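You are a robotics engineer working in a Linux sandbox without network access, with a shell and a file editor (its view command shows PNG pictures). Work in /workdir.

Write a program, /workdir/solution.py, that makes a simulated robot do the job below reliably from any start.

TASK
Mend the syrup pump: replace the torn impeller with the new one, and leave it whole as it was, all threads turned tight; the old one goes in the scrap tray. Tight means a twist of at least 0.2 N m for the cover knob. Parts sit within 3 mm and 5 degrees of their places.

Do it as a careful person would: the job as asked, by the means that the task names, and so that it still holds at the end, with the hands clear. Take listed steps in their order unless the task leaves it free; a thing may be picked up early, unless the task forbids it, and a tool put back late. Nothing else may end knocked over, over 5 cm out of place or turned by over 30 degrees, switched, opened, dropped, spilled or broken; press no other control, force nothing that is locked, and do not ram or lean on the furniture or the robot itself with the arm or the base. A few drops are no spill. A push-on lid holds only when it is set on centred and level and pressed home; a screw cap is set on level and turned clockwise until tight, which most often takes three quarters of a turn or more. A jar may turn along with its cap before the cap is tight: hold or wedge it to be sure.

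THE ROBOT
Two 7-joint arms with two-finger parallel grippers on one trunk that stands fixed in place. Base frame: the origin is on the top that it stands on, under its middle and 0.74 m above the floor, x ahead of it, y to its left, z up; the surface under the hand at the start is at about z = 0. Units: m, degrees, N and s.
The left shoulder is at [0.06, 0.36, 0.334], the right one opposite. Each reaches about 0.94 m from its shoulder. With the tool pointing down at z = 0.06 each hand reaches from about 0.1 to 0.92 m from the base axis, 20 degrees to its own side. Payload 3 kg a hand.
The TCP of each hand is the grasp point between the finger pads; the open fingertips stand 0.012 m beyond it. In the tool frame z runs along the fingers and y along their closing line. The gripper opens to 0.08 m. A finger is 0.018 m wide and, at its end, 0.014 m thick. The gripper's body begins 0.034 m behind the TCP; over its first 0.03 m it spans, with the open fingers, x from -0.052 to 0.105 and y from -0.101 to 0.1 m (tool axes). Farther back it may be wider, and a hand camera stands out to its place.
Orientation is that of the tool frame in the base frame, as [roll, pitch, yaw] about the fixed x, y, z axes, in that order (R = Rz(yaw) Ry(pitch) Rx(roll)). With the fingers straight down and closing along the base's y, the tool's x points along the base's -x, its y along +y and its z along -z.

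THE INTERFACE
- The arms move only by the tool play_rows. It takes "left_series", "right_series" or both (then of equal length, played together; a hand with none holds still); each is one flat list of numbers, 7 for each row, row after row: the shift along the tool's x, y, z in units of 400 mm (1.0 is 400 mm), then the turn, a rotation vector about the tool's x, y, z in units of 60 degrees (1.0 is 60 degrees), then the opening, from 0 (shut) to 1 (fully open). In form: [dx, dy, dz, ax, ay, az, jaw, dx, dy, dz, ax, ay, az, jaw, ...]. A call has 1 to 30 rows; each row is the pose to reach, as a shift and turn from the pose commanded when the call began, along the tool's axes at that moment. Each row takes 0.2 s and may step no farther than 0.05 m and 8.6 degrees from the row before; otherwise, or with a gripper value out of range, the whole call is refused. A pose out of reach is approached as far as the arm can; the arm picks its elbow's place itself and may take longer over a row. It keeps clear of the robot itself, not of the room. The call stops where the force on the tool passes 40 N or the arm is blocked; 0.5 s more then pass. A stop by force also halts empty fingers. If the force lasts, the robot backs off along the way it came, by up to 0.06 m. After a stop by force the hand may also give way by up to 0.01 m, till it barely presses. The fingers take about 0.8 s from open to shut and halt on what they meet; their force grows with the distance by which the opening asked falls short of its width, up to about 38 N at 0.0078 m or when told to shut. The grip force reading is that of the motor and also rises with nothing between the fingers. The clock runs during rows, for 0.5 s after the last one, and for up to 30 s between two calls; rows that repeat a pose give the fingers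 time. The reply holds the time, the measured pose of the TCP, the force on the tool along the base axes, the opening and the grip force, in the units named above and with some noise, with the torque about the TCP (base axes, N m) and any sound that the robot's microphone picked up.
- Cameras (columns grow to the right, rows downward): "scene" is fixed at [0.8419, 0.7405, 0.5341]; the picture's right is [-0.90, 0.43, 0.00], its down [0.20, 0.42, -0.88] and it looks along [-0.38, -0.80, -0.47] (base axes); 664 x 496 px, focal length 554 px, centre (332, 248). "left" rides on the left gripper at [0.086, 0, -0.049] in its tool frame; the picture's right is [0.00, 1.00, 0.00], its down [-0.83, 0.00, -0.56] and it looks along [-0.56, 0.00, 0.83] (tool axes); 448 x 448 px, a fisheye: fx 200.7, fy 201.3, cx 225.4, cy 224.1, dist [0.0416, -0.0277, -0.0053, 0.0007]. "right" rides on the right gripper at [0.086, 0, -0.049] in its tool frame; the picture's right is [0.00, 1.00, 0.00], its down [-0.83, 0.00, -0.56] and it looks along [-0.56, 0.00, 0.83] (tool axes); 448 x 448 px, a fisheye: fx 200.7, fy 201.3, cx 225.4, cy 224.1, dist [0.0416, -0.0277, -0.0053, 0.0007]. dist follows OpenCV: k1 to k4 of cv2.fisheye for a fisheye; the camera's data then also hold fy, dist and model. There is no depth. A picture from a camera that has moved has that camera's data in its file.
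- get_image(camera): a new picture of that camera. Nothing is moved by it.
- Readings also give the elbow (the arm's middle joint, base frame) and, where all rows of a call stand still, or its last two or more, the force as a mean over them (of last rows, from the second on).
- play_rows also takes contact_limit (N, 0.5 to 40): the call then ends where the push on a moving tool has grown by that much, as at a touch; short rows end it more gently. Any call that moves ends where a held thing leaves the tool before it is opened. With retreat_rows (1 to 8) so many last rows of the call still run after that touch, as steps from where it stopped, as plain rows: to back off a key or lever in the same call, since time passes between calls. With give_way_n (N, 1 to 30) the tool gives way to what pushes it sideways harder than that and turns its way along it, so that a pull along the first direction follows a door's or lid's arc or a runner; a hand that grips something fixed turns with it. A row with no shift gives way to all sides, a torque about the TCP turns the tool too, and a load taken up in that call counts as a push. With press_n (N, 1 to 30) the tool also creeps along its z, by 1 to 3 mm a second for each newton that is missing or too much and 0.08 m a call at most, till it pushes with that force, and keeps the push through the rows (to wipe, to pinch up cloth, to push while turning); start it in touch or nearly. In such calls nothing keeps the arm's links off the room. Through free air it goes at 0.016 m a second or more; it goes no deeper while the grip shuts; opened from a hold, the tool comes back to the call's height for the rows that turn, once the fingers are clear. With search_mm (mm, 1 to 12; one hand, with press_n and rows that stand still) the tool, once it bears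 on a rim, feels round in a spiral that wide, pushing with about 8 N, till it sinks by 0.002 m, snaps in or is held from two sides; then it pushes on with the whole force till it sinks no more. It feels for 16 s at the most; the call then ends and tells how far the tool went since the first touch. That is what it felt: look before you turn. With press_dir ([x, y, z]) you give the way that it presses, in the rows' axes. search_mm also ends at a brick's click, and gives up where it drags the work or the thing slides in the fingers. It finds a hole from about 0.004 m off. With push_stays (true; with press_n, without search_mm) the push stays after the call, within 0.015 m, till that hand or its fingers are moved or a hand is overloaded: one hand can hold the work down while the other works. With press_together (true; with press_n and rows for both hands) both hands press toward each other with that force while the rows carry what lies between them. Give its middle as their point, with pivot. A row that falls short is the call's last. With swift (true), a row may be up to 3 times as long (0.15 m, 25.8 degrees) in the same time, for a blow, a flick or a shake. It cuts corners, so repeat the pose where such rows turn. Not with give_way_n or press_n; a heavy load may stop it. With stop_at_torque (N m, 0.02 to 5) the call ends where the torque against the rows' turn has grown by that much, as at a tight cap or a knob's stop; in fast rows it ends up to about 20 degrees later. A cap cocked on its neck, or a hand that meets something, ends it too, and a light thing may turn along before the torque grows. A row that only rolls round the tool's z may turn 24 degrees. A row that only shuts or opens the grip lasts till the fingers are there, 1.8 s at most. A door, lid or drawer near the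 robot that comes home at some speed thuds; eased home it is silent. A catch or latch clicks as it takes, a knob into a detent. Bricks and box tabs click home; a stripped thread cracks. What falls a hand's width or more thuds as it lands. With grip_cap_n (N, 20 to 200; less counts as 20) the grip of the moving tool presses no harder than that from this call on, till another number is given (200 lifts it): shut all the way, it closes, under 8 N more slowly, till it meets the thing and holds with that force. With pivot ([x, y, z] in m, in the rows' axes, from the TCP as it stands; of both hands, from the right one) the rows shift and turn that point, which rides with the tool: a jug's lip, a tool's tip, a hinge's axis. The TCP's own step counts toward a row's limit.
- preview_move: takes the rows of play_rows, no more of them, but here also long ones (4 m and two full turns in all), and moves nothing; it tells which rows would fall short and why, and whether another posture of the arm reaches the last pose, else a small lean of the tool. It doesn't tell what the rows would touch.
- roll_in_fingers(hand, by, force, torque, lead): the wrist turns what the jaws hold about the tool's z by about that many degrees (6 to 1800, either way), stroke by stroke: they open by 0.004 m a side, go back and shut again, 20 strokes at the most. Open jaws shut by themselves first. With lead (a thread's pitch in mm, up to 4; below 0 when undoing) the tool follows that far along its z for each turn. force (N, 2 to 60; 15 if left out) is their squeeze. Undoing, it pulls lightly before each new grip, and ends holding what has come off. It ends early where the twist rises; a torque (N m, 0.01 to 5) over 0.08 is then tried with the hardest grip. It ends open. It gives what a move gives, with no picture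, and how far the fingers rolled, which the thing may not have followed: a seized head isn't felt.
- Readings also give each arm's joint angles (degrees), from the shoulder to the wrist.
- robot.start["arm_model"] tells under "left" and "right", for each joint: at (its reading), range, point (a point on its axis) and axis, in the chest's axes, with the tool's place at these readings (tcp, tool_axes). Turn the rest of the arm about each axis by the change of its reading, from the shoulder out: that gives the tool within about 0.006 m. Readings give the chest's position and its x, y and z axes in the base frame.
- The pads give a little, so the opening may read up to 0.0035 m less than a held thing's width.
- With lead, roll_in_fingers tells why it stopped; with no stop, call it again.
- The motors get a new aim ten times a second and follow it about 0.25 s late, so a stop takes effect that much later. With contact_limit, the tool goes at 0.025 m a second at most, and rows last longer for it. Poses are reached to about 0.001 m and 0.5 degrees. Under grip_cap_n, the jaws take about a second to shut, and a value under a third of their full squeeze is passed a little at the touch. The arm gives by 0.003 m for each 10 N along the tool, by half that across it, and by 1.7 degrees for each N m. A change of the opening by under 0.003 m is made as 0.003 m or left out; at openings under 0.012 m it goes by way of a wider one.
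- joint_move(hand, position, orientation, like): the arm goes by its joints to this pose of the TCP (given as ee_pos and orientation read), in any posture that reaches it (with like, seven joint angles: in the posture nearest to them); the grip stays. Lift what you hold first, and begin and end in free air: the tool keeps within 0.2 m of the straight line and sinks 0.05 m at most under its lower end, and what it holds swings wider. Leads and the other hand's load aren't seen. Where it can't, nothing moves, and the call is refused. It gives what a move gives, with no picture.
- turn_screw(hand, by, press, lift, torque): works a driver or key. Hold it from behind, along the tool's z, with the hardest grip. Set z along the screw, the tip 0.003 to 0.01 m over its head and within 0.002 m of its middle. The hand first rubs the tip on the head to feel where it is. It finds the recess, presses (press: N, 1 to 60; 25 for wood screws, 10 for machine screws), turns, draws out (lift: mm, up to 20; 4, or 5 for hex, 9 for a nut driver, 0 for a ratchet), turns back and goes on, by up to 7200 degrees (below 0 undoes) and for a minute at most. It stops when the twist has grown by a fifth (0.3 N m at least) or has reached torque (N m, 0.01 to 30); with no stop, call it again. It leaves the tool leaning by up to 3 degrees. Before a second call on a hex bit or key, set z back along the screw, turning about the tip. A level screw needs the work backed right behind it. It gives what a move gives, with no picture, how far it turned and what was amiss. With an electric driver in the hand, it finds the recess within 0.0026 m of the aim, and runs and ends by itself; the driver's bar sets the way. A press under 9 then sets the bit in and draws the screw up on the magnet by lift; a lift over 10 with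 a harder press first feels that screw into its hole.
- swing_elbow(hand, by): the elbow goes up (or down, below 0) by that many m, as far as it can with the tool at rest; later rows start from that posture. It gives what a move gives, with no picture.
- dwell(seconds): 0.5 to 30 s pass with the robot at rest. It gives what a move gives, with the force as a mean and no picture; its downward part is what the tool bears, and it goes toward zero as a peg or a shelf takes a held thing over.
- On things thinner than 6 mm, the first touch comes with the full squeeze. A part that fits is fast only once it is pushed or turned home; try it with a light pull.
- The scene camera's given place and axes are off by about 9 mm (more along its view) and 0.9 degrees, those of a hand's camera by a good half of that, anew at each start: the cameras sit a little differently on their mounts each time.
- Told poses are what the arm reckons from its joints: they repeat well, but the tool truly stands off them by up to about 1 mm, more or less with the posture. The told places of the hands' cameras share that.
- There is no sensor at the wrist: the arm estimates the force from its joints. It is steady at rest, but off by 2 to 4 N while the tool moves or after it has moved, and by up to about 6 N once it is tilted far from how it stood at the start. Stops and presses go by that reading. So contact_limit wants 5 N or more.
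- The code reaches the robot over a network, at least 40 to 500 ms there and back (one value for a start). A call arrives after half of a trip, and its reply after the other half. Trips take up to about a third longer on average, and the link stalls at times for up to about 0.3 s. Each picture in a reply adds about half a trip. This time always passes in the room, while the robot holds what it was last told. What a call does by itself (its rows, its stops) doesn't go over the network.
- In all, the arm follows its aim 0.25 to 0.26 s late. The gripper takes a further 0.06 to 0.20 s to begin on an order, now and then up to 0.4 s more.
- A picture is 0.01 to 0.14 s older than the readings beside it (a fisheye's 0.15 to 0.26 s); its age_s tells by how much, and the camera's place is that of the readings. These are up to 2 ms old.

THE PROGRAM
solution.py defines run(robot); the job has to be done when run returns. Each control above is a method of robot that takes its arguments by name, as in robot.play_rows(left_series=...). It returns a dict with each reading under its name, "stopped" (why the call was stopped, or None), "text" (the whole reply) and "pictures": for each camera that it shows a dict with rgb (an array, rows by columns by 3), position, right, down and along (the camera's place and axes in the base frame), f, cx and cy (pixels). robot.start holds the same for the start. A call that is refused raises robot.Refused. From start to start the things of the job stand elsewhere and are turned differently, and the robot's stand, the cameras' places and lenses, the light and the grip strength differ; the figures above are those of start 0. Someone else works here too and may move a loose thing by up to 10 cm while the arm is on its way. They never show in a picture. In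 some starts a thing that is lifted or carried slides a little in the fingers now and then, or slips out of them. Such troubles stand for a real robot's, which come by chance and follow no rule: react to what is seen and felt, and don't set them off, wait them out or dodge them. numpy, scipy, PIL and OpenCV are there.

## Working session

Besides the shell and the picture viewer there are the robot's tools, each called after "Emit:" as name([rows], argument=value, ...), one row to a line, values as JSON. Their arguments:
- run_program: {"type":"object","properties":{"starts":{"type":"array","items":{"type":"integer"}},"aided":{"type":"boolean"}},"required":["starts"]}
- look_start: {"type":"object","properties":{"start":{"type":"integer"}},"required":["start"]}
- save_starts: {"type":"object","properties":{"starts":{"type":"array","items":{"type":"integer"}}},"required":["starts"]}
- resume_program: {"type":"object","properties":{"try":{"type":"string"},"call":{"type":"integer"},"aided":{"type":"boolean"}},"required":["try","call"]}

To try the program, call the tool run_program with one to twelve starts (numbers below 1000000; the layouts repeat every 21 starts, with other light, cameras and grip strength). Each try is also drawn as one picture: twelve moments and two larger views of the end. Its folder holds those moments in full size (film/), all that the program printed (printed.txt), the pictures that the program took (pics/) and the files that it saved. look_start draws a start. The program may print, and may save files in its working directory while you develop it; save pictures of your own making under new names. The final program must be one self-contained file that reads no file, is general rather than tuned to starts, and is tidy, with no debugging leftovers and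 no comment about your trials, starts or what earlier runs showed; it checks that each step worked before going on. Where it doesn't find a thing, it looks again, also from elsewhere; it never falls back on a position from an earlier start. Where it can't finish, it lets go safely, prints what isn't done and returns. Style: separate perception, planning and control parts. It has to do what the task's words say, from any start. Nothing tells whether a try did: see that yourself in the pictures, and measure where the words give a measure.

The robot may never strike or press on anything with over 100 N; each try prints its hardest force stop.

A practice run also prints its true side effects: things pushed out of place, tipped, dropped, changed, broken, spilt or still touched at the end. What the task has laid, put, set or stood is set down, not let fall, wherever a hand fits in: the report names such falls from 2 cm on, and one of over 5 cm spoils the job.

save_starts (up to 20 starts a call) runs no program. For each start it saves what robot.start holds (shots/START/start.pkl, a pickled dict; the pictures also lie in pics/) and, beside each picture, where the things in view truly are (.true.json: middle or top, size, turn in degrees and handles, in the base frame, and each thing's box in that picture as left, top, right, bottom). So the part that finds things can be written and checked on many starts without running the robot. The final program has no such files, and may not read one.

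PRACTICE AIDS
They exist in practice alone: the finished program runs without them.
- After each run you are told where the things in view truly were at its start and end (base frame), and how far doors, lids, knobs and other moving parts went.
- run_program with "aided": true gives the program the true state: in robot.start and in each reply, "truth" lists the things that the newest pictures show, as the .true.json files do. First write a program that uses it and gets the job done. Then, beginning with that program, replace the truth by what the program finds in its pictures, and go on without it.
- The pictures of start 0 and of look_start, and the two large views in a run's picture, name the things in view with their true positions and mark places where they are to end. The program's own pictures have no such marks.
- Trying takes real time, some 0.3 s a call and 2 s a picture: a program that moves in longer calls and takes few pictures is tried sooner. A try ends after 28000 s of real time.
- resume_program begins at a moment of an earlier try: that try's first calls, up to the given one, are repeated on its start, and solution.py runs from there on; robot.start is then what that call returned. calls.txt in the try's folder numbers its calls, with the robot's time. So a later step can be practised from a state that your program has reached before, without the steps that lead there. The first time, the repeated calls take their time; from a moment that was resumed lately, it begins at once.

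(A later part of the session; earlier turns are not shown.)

View /workdir/v/z.png

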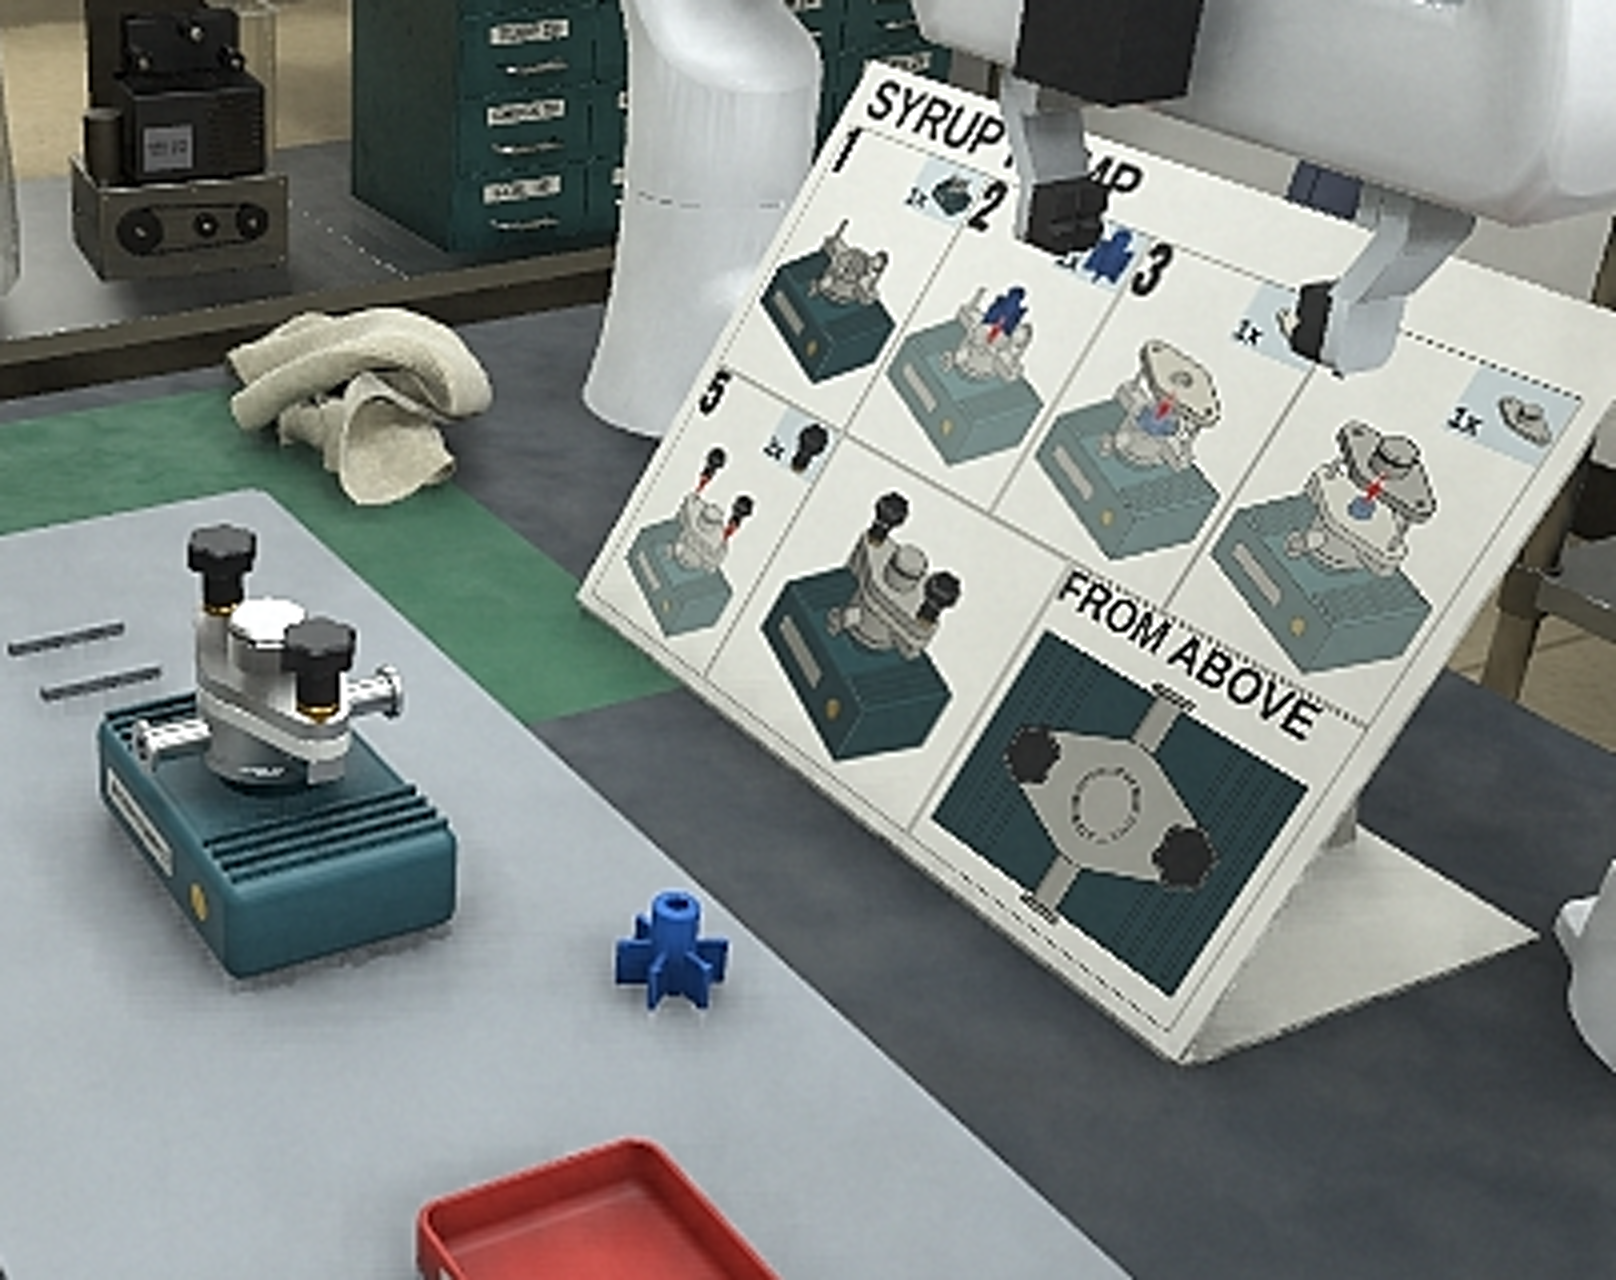

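View /workdir/v/m0.png

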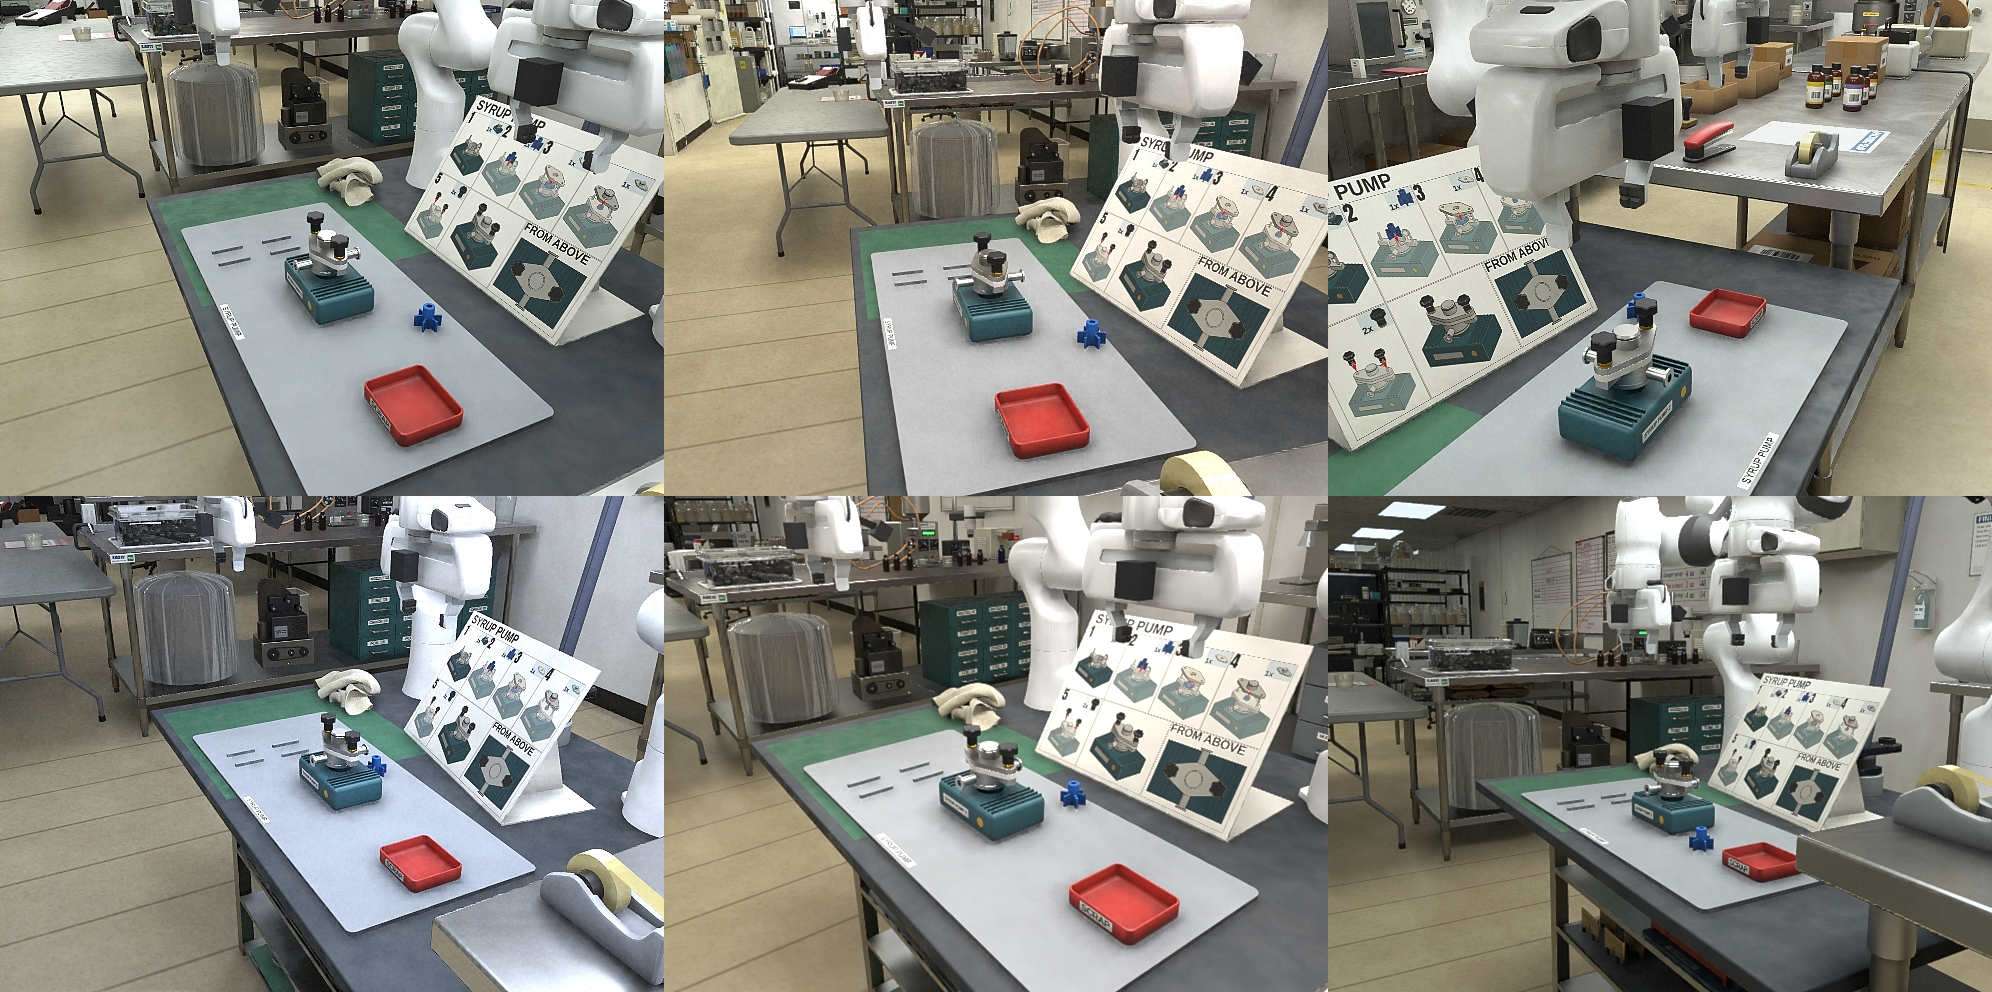

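```bash
cd /workdir; grep -E "==|new imp|wear|scrap|leaflet" layouts.txt | sed -n '55,200p' | cut -c1-190; python3 - <<'E'
import cv2,numpy as np
ims=[cv2.resize(cv2.imread(f'shots/{s}/pics/000_scene.png'),(498,372),interpolation=cv2.INTER_AREA) for s in range(6,22)]
cv2.imwrite('v/m1.png',np.vstack([np.hstack(ims[i*4:i*4+4]) for i in range(4)]))
E
```

```text
    new impeller [0.617, 0.013, 0.026] [0.042, 0.037, 0.036] 90.0
    wear plate [0.525, -0.03, 0.096] [0.116, 0.058, 0.008] 90.0
    scrap tray [0.535, 0.25, 0.02] [0.1, 0.09, 0.024] 90.0
    syrup pump leaflet [0.235, -0.055, 0.133] [0.42, 0.193, 0.265] 93.0
== 13 [0.4847, 0.3802, 0.331] [-180.0, 0.0, -180.0] [0.6108, -0.1624, 0.3185] [180.0, 0.0, -180.0] chest [-0.0001, -0.0001, 0.334] cam [1.3386 0.8935 0.5277] 681.4 (496, 664, 3)
    new impeller [0.391, 0.191, 0.026] [0.042, 0.037, 0.036] -67.0
    wear plate [0.525, 0.02, 0.096] [0.116, 0.058, 0.008] 90.0
    scrap tray [0.535, 0.3, 0.02] [0.1, 0.09, 0.024] 90.0
== 14 [0.5129, 0.2901, 0.3885] [-180.0, 0.0, 179.9] [0.5178, -0.1026, 0.3268] [-180.0, 0.0, -180.0] chest [0.0, 0.0, 0.334] cam [1.333  0.8513 0.6401] 681.4 (496, 664, 3)
    new impeller [0.476, 0.18, 0.026] [0.042, 0.037, 0.036] 157.0
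    wear plate [0.525, 0.02, 0.096] [0.116, 0.058, 0.008] 90.0
    scrap tray [0.535, 0.3, 0.02] [0.1, 0.09, 0.024] 90.0
    syrup pump leaflet [0.218, 0.065, 0.133] [0.42, 0.193, 0.265] 83.0
== 15 [0.4952, 0.4306, 0.3813] [-179.9, 0.0, -179.8] [0.6667, -0.1702, 0.3947] [179.8, -0.1, 179.8] chest [-0.0, -0.0002, 0.3338] cam [1.0988 0.6871 0.5629] 680.0 (496, 664, 3)
    new impeller [0.401, 0.206, 0.026] [0.042, 0.037, 0.036] 27.0
    wear plate [0.525, 0.02, 0.096] [0.116, 0.058, 0.008] 90.0
    scrap tray [0.535, 0.3, 0.02] [0.1, 0.09, 0.024] 90.0
== 16 [0.4624, 0.2422, 0.3427] [180.0, 0.0, -180.0] [0.5355, -0.2008, 0.3275] [-179.9, 0.0, -179.9] chest [0.0002, -0.0, 0.334] cam [1.0346 0.6608 0.3805] 624.2 (496, 664, 3)
    new impeller [0.571, 0.119, 0.026] [0.042, 0.037, 0.036] -78.0
    wear plate [0.525, -0.03, 0.096] [0.116, 0.058, 0.008] 90.0
    scrap tray [0.535, 0.25, 0.02] [0.1, 0.09, 0.024] 90.0
    syrup pump leaflet [0.223, 0.033, 0.133] [0.42, 0.193, 0.265] 88.0
== 17 [0.5394, 0.2988, 0.3443] [180.0, 0.0, 179.9] [0.5155, -0.1925, 0.3089] [-180.0, 0.0, -180.0] chest [0.0001, 0.0001, 0.3338] cam [0.77   0.8506 0.3793] 639.4 (496, 664, 3)
    new impeller [0.622, 0.014, 0.026] [0.042, 0.037, 0.036] 165.0
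    wear plate [0.525, 0.02, 0.096] [0.116, 0.058, 0.008] 90.0
    scrap tray [0.535, 0.3, 0.02] [0.1, 0.09, 0.024] 90.0
== 18 [0.5988, 0.3182, 0.3986] [180.0, 0.0, -180.0] [0.5781, -0.2165, 0.3369] [180.0, 0.0, 180.0] chest [-0.0001, 0.0002, 0.3341] cam [0.9788 1.0154 0.6327] 681.4 (496, 664, 3)
    new impeller [0.384, 0.044, 0.026] [0.042, 0.037, 0.036] 156.0
    wear plate [0.525, -0.03, 0.096] [0.116, 0.058, 0.008] 90.0
    scrap tray [0.535, 0.25, 0.02] [0.1, 0.09, 0.024] 90.0
== 19 [0.4905, 0.3135, 0.3731] [180.0, 0.0, 180.0] [0.5632, -0.1619, 0.3319] [-180.0, 0.0, 180.0] chest [-0.0001, 0.0, 0.334] cam [1.0646 1.0408 0.5874] 681.4 (496, 664, 3)
    new impeller [0.517, 0.085, 0.026] [0.042, 0.037, 0.036] -33.0
    wear plate [0.475, -0.03, 0.096] [0.116, 0.058, 0.008] 90.0
    scrap tray [0.485, 0.25, 0.02] [0.1, 0.09, 0.024] 90.0
== 20 [0.5927, 0.337, 0.3385] [179.7, 0.0, 179.8] [0.559, -0.0748, 0.3633] [-179.9, 0.0, -179.9] chest [0.0, -0.0, 0.334] cam [ 1.1227 -0.3668  0.5069] 646.3 (496, 664, 3)
    new impeller [0.524, 0.198, 0.026] [0.042, 0.037, 0.036] -127.0
    wear plate [0.525, 0.02, 0.096] [0.116, 0.058, 0.008] 90.0
    scrap tray [0.535, 0.3, 0.02] [0.1, 0.09, 0.024] 90.0
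    syrup pump leaflet [0.229, -0.007, 0.133] [0.42, 0.193, 0.265] 97.0
== 21 [0.4674, 0.2753, 0.3678] [180.0, 0.0, -180.0] [0.6587, -0.1469, 0.3084] [-180.0, 0.0, 179.9] chest [0.0001, 0.0, 0.3339] cam [1.0496 0.6263 0.5138] 598.1 (496, 664, 3)
    new impeller [0.418, 0.157, 0.026] [0.042, 0.037, 0.036] 37.0
    wear plate [0.525, 0.02, 0.096] [0.116, 0.058, 0.008] 90.0
    scrap tray [0.535, 0.3, 0.02] [0.1, 0.09, 0.024] 90.0
== 22 [0.4699, 0.3859, 0.3581] [179.9, 0.0, 179.9] [0.6374, -0.1614, 0.3908] [180.0, -0.1, -180.0] chest [-0.0001, 0.0002, 0.334] cam [0.7239 0.8521 0.4044] 587.8 (496, 664, 3)
    new impeller [0.398, 0.136, 0.026] [0.042, 0.037, 0.036] 39.0
    wear plate [0.525, 0.02, 0.096] [0.116, 0.058, 0.008] 90.0
    scrap tray [0.535, 0.3, 0.02] [0.1, 0.09, 0.024] 90.0
== 42 [0.5283, 0.3917, 0.3604] [-180.0, 0.0, -180.0] [0.5542, -0.079, 0.3482] [180.0, 0.1, -180.0] chest [-0.0001, 0.0, 0.3338] cam [0.9801 0.7648 0.5458] 637.1 (496, 664, 3)
    new impeller [0.418, 0.157, 0.026] [0.042, 0.037, 0.036] 37.0
    wear plate [0.525, 0.02, 0.096] [0.116, 0.058, 0.008] 90.0
    scrap tray [0.535, 0.3, 0.02] [0.1, 0.09, 0.024] 90.0
```

View /workdir/v/m1.png

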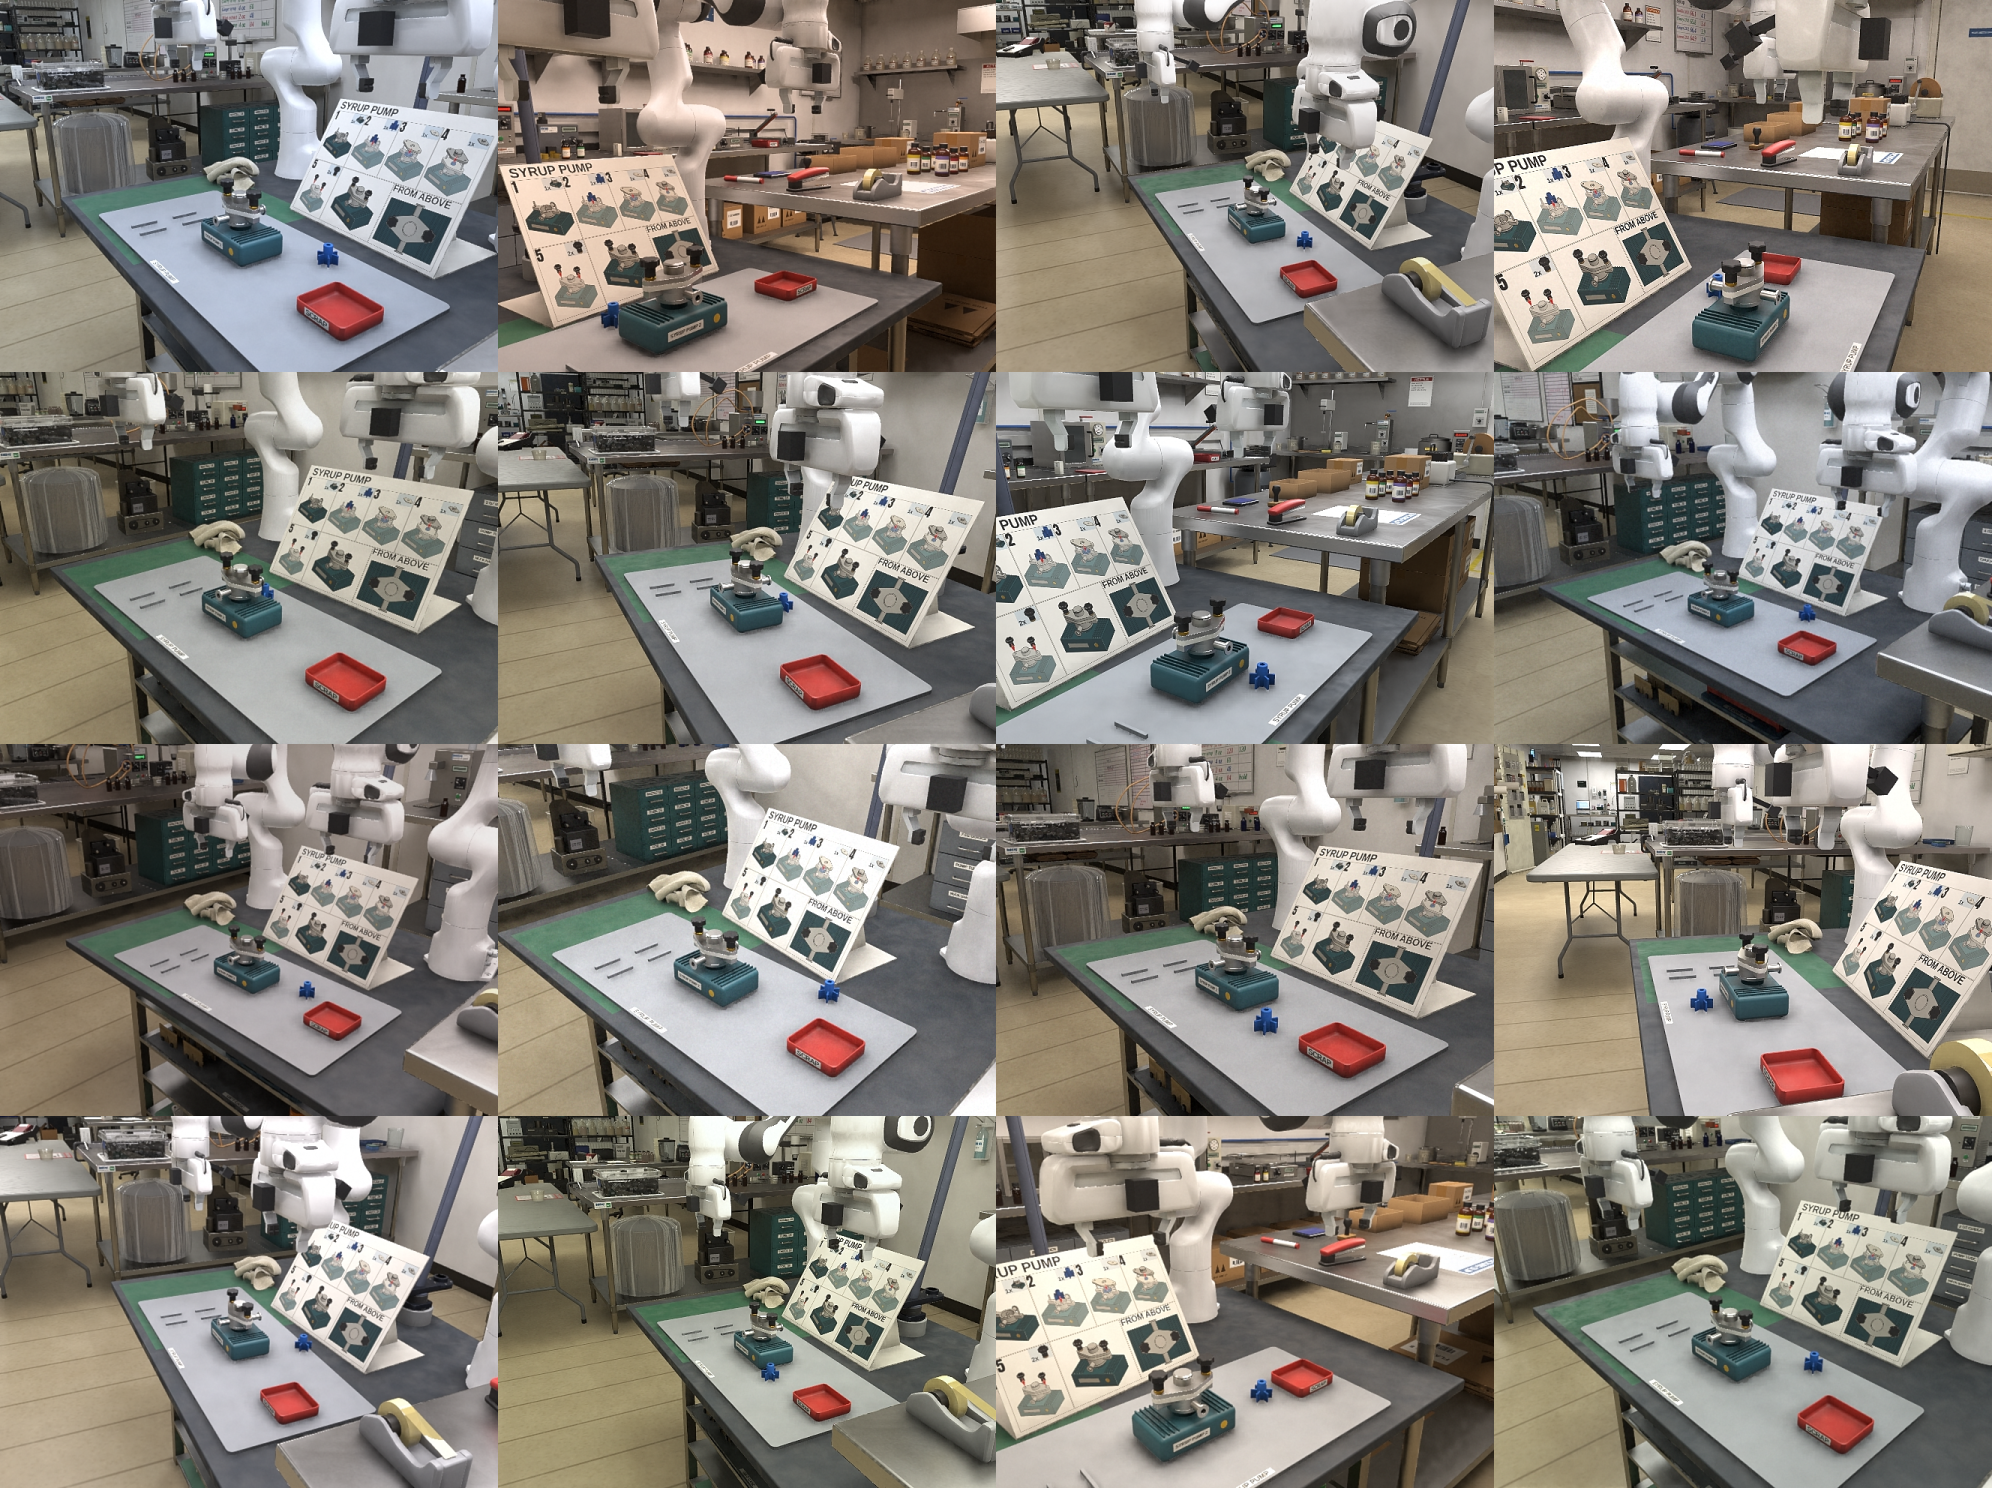

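```bash
cd /workdir; cat > base.py <<'E'
import math, pickle, time
import numpy as np
import cv2
from scipy.spatial.transform import Rotation as Rot

def rpy(o): return Rot.from_euler('xyz', o, degrees=True).as_matrix()
def down(yaw=0.0, tilt=0.0):
    """tool pointing down; yaw about base z; tilt about tool y"""
    return Rot.from_euler('z', yaw, degrees=True).as_matrix() @ np.diag([-1.0,1,-1]) @ Rot.from_euler('y', tilt, degrees=True).as_matrix()

class Arm:
    def __init__(s, robot, hand):
        s.robot=robot; s.hand=hand; s.take(robot.start); s.sync(); s.jaw=min(1.0,s.width/0.08); s.n=0
    def take(s, r):
        s.last=r
        h=s.hand
        if h+'_ee_pos' in r:
            s.p=np.array(r[h+'_ee_pos'],float); s.R=rpy(r[h+'_orientation'])
            s.f=np.array(r[h+'_wrist_force']); s.width=r[h+'_gripper_width']
        return r
    def sync(s): s.cp=s.p.copy(); s.cR=s.R.copy()
    def log(s, tag):
        r=s.last; h=s.hand
        print(tag,'t',r['time'],r[h+'_ee_pos'],r[h+'_orientation'],'F',r[h+'_wrist_force'],'T',r[h+'_ft_torque'],'w',r[h+'_gripper_width'],r[h+'_grip_force'],'stop',r['stopped'])
    def move(s, p=None, R=None, jaw=None, step=0.03, astep=8.0, hold=0, **kw):
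        p=s.cp if p is None else np.array(p,float); R=s.cR if R is None else R
        if jaw is not None: s.jaw=jaw
        p0,R0=s.cp.copy(),s.cR.copy()
        rv=Rot.from_matrix(R0.T@R).as_rotvec()
        n=max(1,int(math.ceil(max(np.linalg.norm(p-p0)/step, np.degrees(np.linalg.norm(rv))/astep))))
        poses=[(p0+(p-p0)*k/n, R0@Rot.from_rotvec(rv*k/n).as_matrix()) for k in range(1,n+1)]
        poses+= [poses[-1]]*hold
        for i in range(0,len(poses),30):
            rows=[]
            for q,Q in poses[i:i+30]:
                rows+=list(s.cR.T@(q-s.cp)/0.4)+list(np.degrees(Rot.from_matrix(s.cR.T@Q).as_rotvec())/60)+[s.jaw]
            r=s.take(s.robot.play_rows(**{s.hand+'_series':[float(x) for x in rows]},**kw))
            if r['stopped'] or 'press_n' in kw or 'give_way_n' in kw:
                s.sync(); break
            s.cp,s.cR=poses[i:i+30][-1]
        return r
    def shot(s,name,cam=None):
        r=s.robot.get_image(camera=cam or s.hand)
        pickle.dump({'pic':r['pictures'][cam or s.hand],'p':s.p,'R':s.R,'truth':r.get('truth')},open(name+'.pkl','wb'))
        return r
    def call(s,name,**kw):
        r=s.take(getattr(s.robot,name)(hand=s.hand,**kw)); s.sync(); s.jaw=min(1,s.width/0.08); return r
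E
cat > e1.py <<'E'
def run(robot):
    a=Arm(robot,'right')
    P=np.array([0.525,0.02,0.0])
    r=a.move(P+[0,-0.05,0.3],down())
    print(r['text']); print(r.keys(), r['pictures'].keys())
    r=a.shot('a0'); print(r['text']); print(r.keys())
    a.move(P+[0,0,0.17],down()); a.log('m'); a.shot('a1')
    a.move(P+[0.02,0,0.17],down(0,30)); a.log('m'); a.shot('a2')
    a.move(P+[0.02,0,0.2],down(90,0)); a.log('m'); print(a.last['text']); a.shot('a3')
    a.move(P+[0.0,-0.046,0.16],down(90,0)); a.log('m'); a.shot('a4')
    a.move(P+[0.0,-0.2,0.16],down(0,0)); a.log('m'); a.shot('a5')
    a.move(P+[0.0,-0.2,0.06],down(0,0)); a.log('m'); a.shot('a6')
    a.move(P+[0.0,-0.2,0.22],down(0,0))
    a.move([0.43,0.157,0.22],down(0,0))
    a.move([0.43,0.157,0.07],down(-60,0)); a.log('m'); print(a.last['text']); a.shot('a7')
    a.move([0.43,0.157,0.22],down(0,0))
E
cat base.py e1.py > solution.py
```

```text
(no output)
```

Emit:
run_program(starts=[0], aided=true)

```text
start 0: the program ran to its end; ended at 23 s after 19 calls; force stops 0; side effects: none; picture: runs/003_start0/film.png
truly, at the start (base frame, m): new impeller middle [0.418, 0.157, 0.026], turned 37.0 degrees; wear plate middle [0.525, 0.02, 0.096], turned 90.0 degrees; pump cover middle [0.525, 0.02, 0.113], turned 90.0 degrees; cover knob middle [0.525, -0.026, 0.124], turned 90.0 degrees; cover knob middle [0.525, 0.066, 0.124], turned 90.0 degrees; scrap tray top [0.535, 0.3, 0.012], turned 90.0 degrees; scrap tray middle [0.535, 0.3, 0.02], turned 90.0 degrees; stapler arm middle [0.34, 0.659, 0.201], turned to -0.0 degrees (shut 0.0, open 9.0); stapler middle [0.34, 0.66, 0.176], turned -100.0 degrees; tape dispenser middle [0.55, 0.65, 0.196], turned -90.0 degrees; syrup pump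 middle [0.525, 0.02, 0.062], turned 90.0 degrees; syrup pump board middle [0.535, 0.02, 0.008], turned 90.0 degrees; syrup pump leaflet middle [0.179, 0.063, 0.133], turned 90.0 degrees
truly, at the end (base frame, m): new impeller middle [0.418, 0.157, 0.026], turned 37.0 degrees; wear plate middle [0.525, 0.02, 0.096], turned 90.0 degrees; pump cover middle [0.525, 0.02, 0.113], turned 90.0 degrees; cover knob middle [0.525, -0.026, 0.124], turned 90.0 degrees; cover knob middle [0.525, 0.066, 0.124], turned 90.0 degrees; scrap tray top [0.535, 0.3, 0.012], turned 90.0 degrees; syrup pump middle [0.525, 0.02, 0.062], turned 90.0 degrees; scrap tray middle [0.535, 0.3, 0.02], turned 90.0 degrees; syrup pump board middle [0.535, 0.02, 0.008], turned 90.0 degrees; syrup pump leaflet middle [0.179, 0.063, 0.133], turned 90.0 degrees; stapler arm middle [0.34, 0.659, 0.201], turned to -0.0 degrees (shut 0.0, open 9.0); stapler middle [0.34, 0.66, 0.176], turned -100.0 degrees; tape dispenser middle [0.55, 0.65, 0.196], turned -90.0 degrees
truly, parts that move: stapler arm turns from 0 (shut) to 9 (open) degrees: -0 at the start, -0 to -0 on the way, -0 at the end
'chest position', 'chest axes', 'truth', 'pictures']) dict_keys([])
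taken
dict_keys(['stopped', 'text', 'taken', 'truth', 'pictures'])
m t 3.6 [0.5258, 0.0204, 0.1695] [-179.9, 0.0, 180.0] F [-1.9, 1.5, 0.5] T [-0.26, 0.04, 0.05] w 0.08 0.0 stop None
m t 5.0 [0.5453, 0.02, 0.1711] [179.9, -29.9, 179.9] F [-2.3, 3.7, 0.7] T [-0.6, -0.13, 0.08] w 0.08 0.0 stop None
m t 8.0 [0.5447, 0.0201, 0.1999] [-179.8, 0.1, -89.7] F [-0.2, 1.9, -0.6] T [-0.46, 0.01, 0.07] w 0.08 0.0 stop None
time: 8.0
left_ee_pos: [0.4163, 0.3401, 0.3513]
left_orientation: [180.0, 0.0, 180.0]
left_wrist_force: [-0.1, 0.0, -0.1]
left_ft_torque: [-0.02, -0.01, -0.02]
left_gripper_width: 0.08
left_grip_force: 0.1
left_joint angles: [3.0, -35.3, 0.2, 149.4, 0.1, 65.9, 3.1]
left_elbow: [-0.055, 0.366, 0.64]
right_ee_pos: [0.5447, 0.0201, 0.1999]
right_orientation: [-179.8, 0.1, -89.7]
right_wrist_force: [-0.2, 1.9, -0.6]
right_ft_torque: [-0.46, 0.01, 0.07]
right_gripper_width: 0.08
right_grip_force: 0.0
right_joint angles: [11.3, 22.8, 28.6, 111.5, -14.3, 48.9, -42.8]
right_elbow: [0.238, -0.2841, 0.597]
right joints allow a turn about the tool's z of: [170.0, -190.0]
chest position: [-0.0001, -0.0, 0.3341]
chest axes: [[1.0, 0.0, 0.0], [0.0, 1.0, 0.0], [0.0, 0.0, 1.0]]
m t 9.3 [0.5254, -0.0262, 0.1604] [-179.8, 0.2, -90.0] F [-1.1, 2.5, 0.5] T [-0.61, 0.05, 0.02] w 0.08 0.0 stop None
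m t 12.3 [0.5247, -0.1802, 0.1604] [179.9, 0.2, 179.7] F [-0.3, 2.2, 1.2] T [-0.38, 0.17, 0.19] w 0.08 0.1 stop None
m t 13.7 [0.5256, -0.1798, 0.0601] [180.0, 0.0, 179.9] F [-0.2, 0.3, 1.7] T [-0.14, -0.03, -0.02] w 0.08 0.1 stop None
m t 20.6 [0.4309, 0.1569, 0.0706] [-179.8, -0.1, 120.1] F [-1.1, -0.4, 0.2] T [-0.18, -0.03, 0.11] w 0.08 0.0 stop None
time: 20.6
left_ee_pos: [0.4164, 0.3399, 0.3513]
left_orientation: [180.0, 0.0, 180.0]
left_wrist_force: [-0.1, -0.1, -0.1]
left_ft_torque: [0.0, 0.01, -0.01]
left_gripper_width: 0.08
left_grip_force: 0.1
left_joint angles: [3.0, -35.3, 0.2, 149.4, 0.1, 65.9, 3.2]
left_elbow: [-0.055, 0.366, 0.64]
right_ee_pos: [0.4309, 0.1569, 0.0706]
right_orientation: [-179.8, -0.1, 120.1]
right_wrist_force: [-1.1, -0.4, 0.2]
right_ft_torque: [-0.18, -0.03, 0.11]
right_gripper_width: 0.08
right_grip_force: 0.0
right_joint angles: [48.1, 36.9, 6.4, 107.0, -6.2, 36.6, 118.1]
right_elbow: [0.224, -0.1639, 0.538]
right joints allow a turn about the tool's z of: [40.0, -360.0]
chest position: [-0.0001, -0.0, 0.3341]
chest axes: [[1.0, 0.0, 0.0], [0.0, 1.0, 0.0], [0.0, 0.0, 1.0]]
```

```bash
cd /workdir; ls runs/003_start0 runs/003_start0/pics; cat runs/003_start0/calls.txt | cut -c1-150 | head -8; cat > mont.py <<'E'
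import sys,pickle,cv2,numpy as np
# mont.py out scale cols crop(x0,y0,x1,y1 or -) files...
out,sc,cols,crop=sys.argv[1],float(sys.argv[2]),int(sys.argv[3]),sys.argv[4]
ims=[]
for f in sys.argv[5:]:
    im=pickle.load(open(f,'rb'))['pic']['rgb'][:,:,::-1] if f.endswith('pkl') else cv2.imread(f)
    if crop!='-':
        x0,y0,x1,y1=map(int,crop.split(',')); im=im[y0:y1,x0:x1]
    im=cv2.resize(np.ascontiguousarray(im),None,fx=sc,fy=sc,interpolation=cv2.INTER_CUBIC if sc>1 else cv2.INTER_AREA)
    cv2.putText(im,f.split('/')[-1][:-4],(4,14),0,0.5,(0,255,255),1)
    ims.append(im)
H=max(i.shape[0] for i in ims);W=max(i.shape[1] for i in ims)
ims=[cv2.copyMakeBorder(i,0,H-i.shape[0],0,W-i.shape[1],0) for i in ims]
while len(ims)%cols: ims.append(ims[0]*0)
cv2.imwrite(out,np.vstack([np.hstack(ims[i:i+cols]) for i in range(0,len(ims),cols)]))
E
python3 mont.py v/a.png 1.1 4 - runs/003_start0/a?.pkl
```

```text
runs/003_start0:
a0.pkl
a1.pkl
a2.pkl
a3.pkl
a4.pkl
a5.pkl
a6.pkl
a7.pkl
calls.txt
film
film.png
pics
printed.txt
solution.py

runs/003_start0/pics:
000_left.json
000_left.png
000_right.json
000_right.png
000_scene.json
000_scene.png
002_right.json
002_right.png
004_right.json
004_right.png
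006_right.json
006_right.png
009_right.json
009_right.png
011_right.json
011_right.png
014_right.json
014_right.png
016_right.json
016_right.png
021_right.json
021_right.png
1 2.0 s play_rows
2 2.0 s get_image
3 3.6 s play_rows
4 3.6 s get_image
5 5.0 s play_rows
6 5.0 s get_image
7 8.0 s play_rows
8 8.1 s get_image
```

View /workdir/v/a.png

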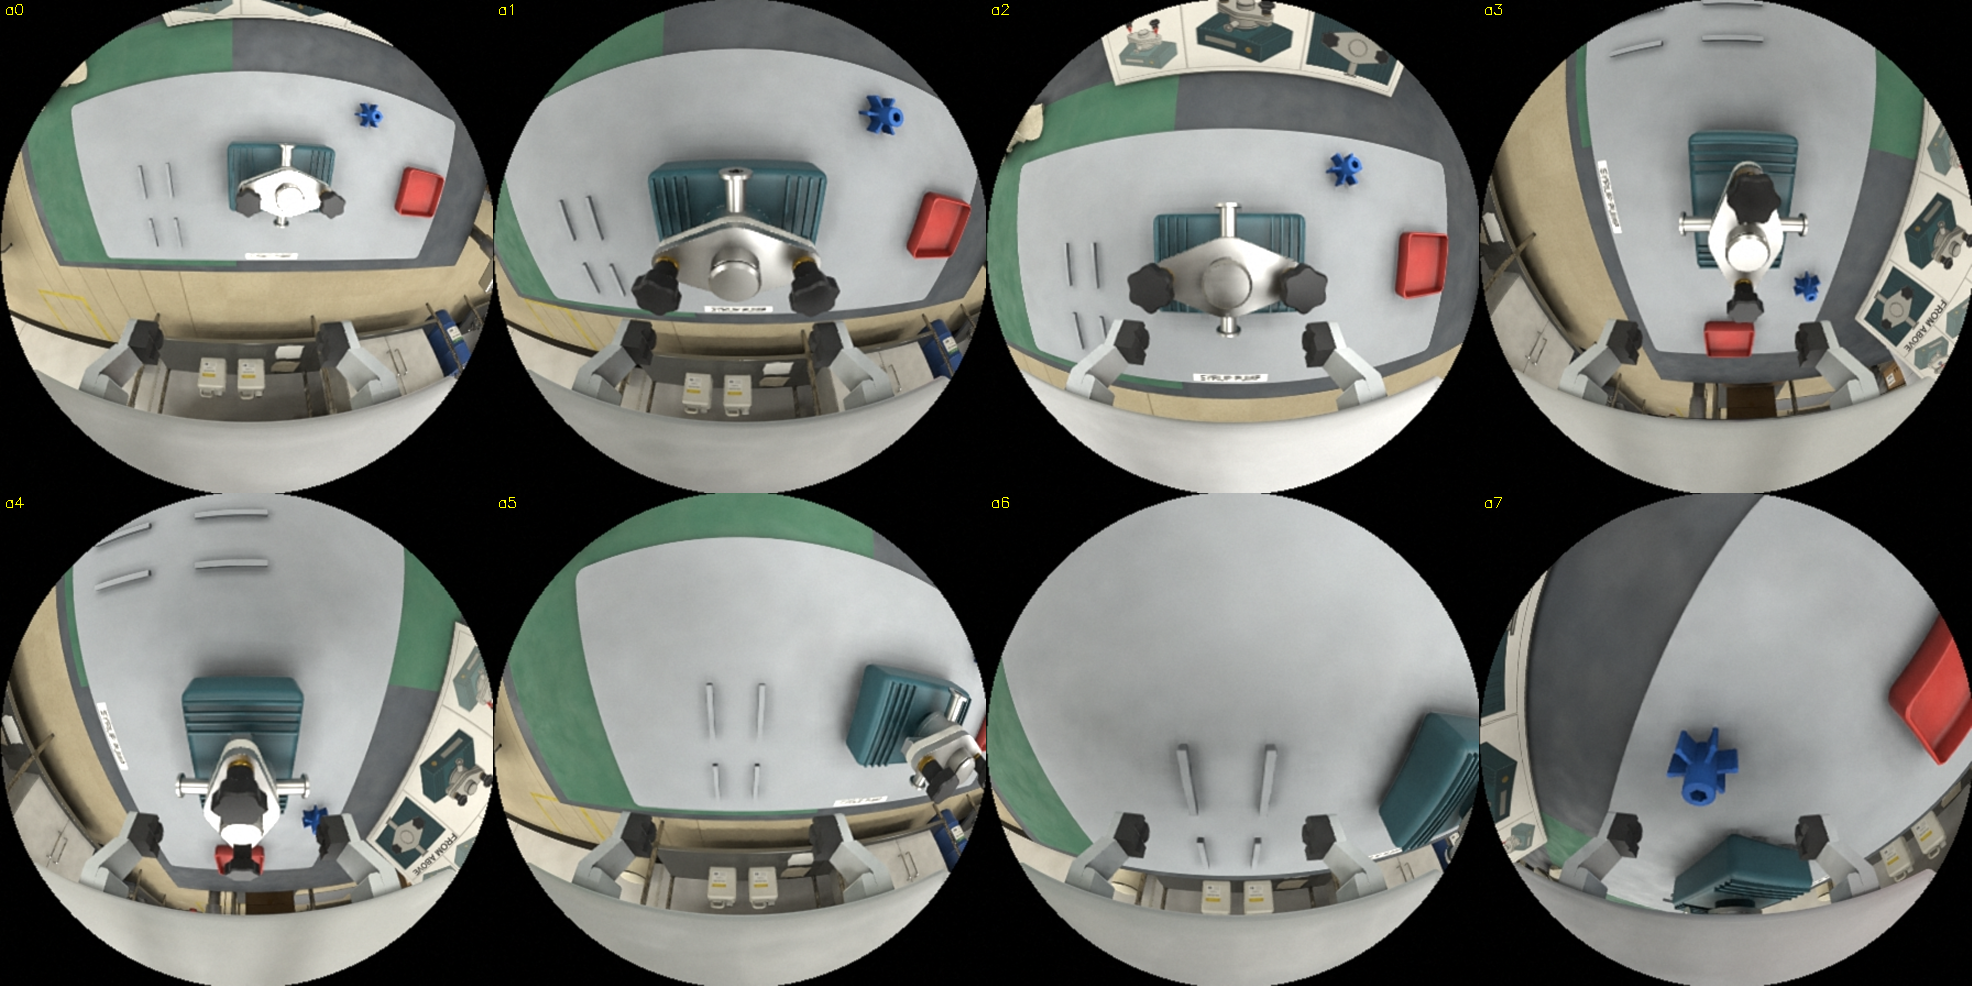

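```bash
cd /workdir; python3 - <<'E'
import pickle,cv2,numpy as np
def L(n): return pickle.load(open(f'runs/003_start0/{n}.pkl','rb'))['pic']['rgb'][:,:,::-1]
def Z(im,x,y,r,S=640): return cv2.resize(np.ascontiguousarray(im[y-r:y+r,x-r:x+r]),(S,S),interpolation=cv2.INTER_CUBIC)
cv2.imwrite('v/a.png',np.hstack([Z(L('a7'),203,250,45),Z(L('a1'),220,220,105),Z(L('a4'),220,280,75)]))
E
```

```text
(no output)
```

View /workdir/v/a.png

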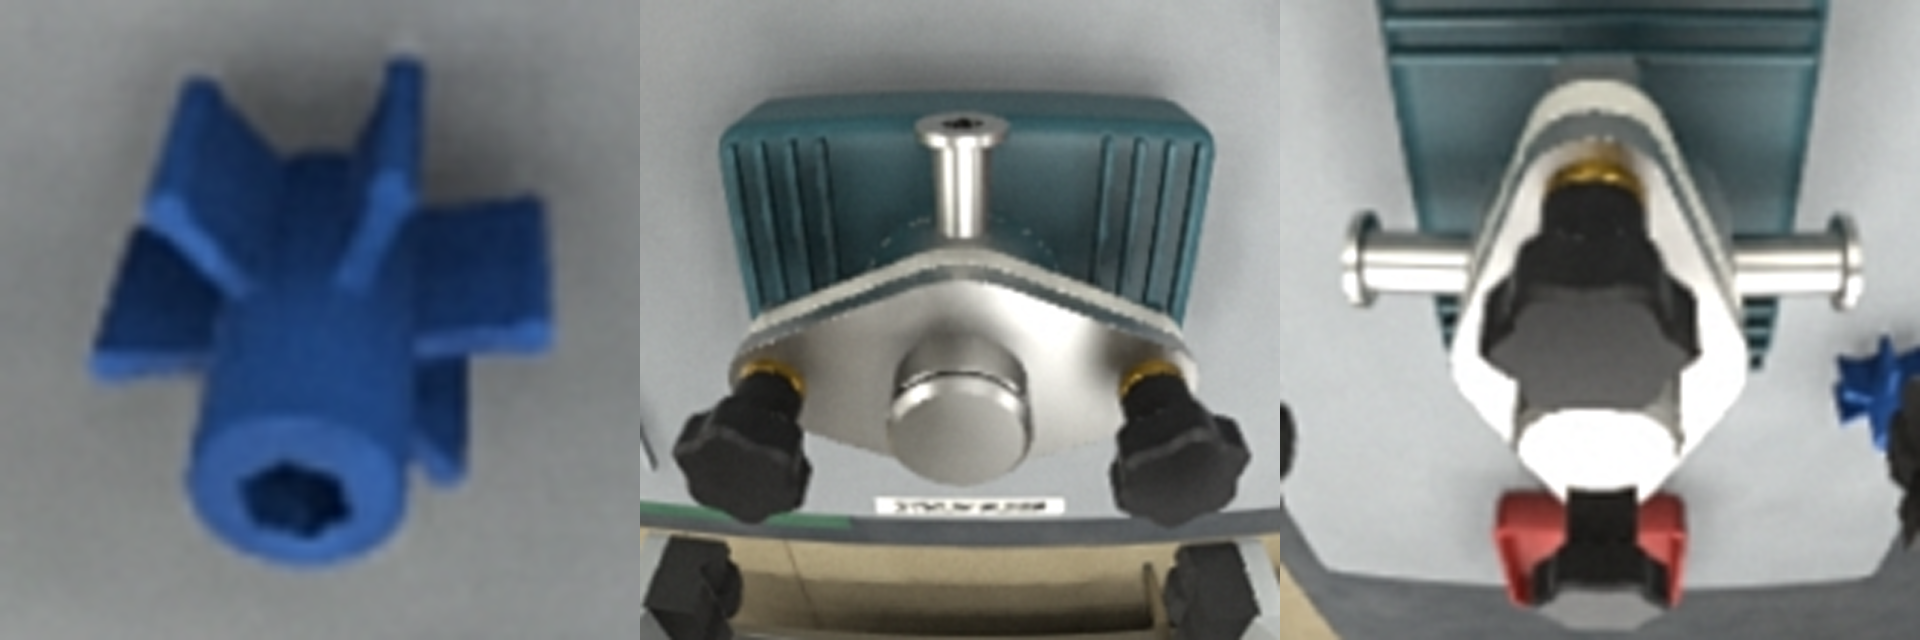

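```bash
cd /workdir; cat >> base.py <<'E'
def extra(r):
    return ' | '.join(l for l in r['text'].split('\n') if not l.startswith(('left_','right_','chest','time')))
def truth(robot,names=('knob','cover','plate','impeller'),cam='scene'):
    r=robot.get_image(camera=cam)
    T=r.get('truth') or []
    if isinstance(T,dict): T=T['things']
    for t in T:
        if any(n in t['name'] for n in names): print('    ',t['name'],t.get('centre'),t.get('size'),t.get('yaw'),t.get('tilt'),t.get('foot_top_z'),{k:v for k,v in t.items() if k not in('name','centre','size','yaw','tilt','foot_top_z','box')})
    return T
E
cat > e1.py <<'E'
def run(robot):
    a=Arm(robot,'right')
    P=np.array([0.525,0.02,0.0])
    K=P+[0,-0.046,0]
    a.move(K+[0,0,0.2],down(),jaw=0.55)
    a.move(K+[0,0,0.139],down(),step=0.02,hold=1); a.log('at')
    a.shot('b0')
    for i in range(4):
        r=a.call('roll_in_fingers',by=-720,lead=-1.25,force=25); a.log('roll'); print(extra(r), r['right_joint angles'])
        truth(robot,('knob',))
        a.shot(f'b{i+1}')
        if a.width<0.03 and r['right_grip_force']>3: break
    print(r.keys())
E
cat base.py e1.py > solution.py
```

```text
(no output)
```

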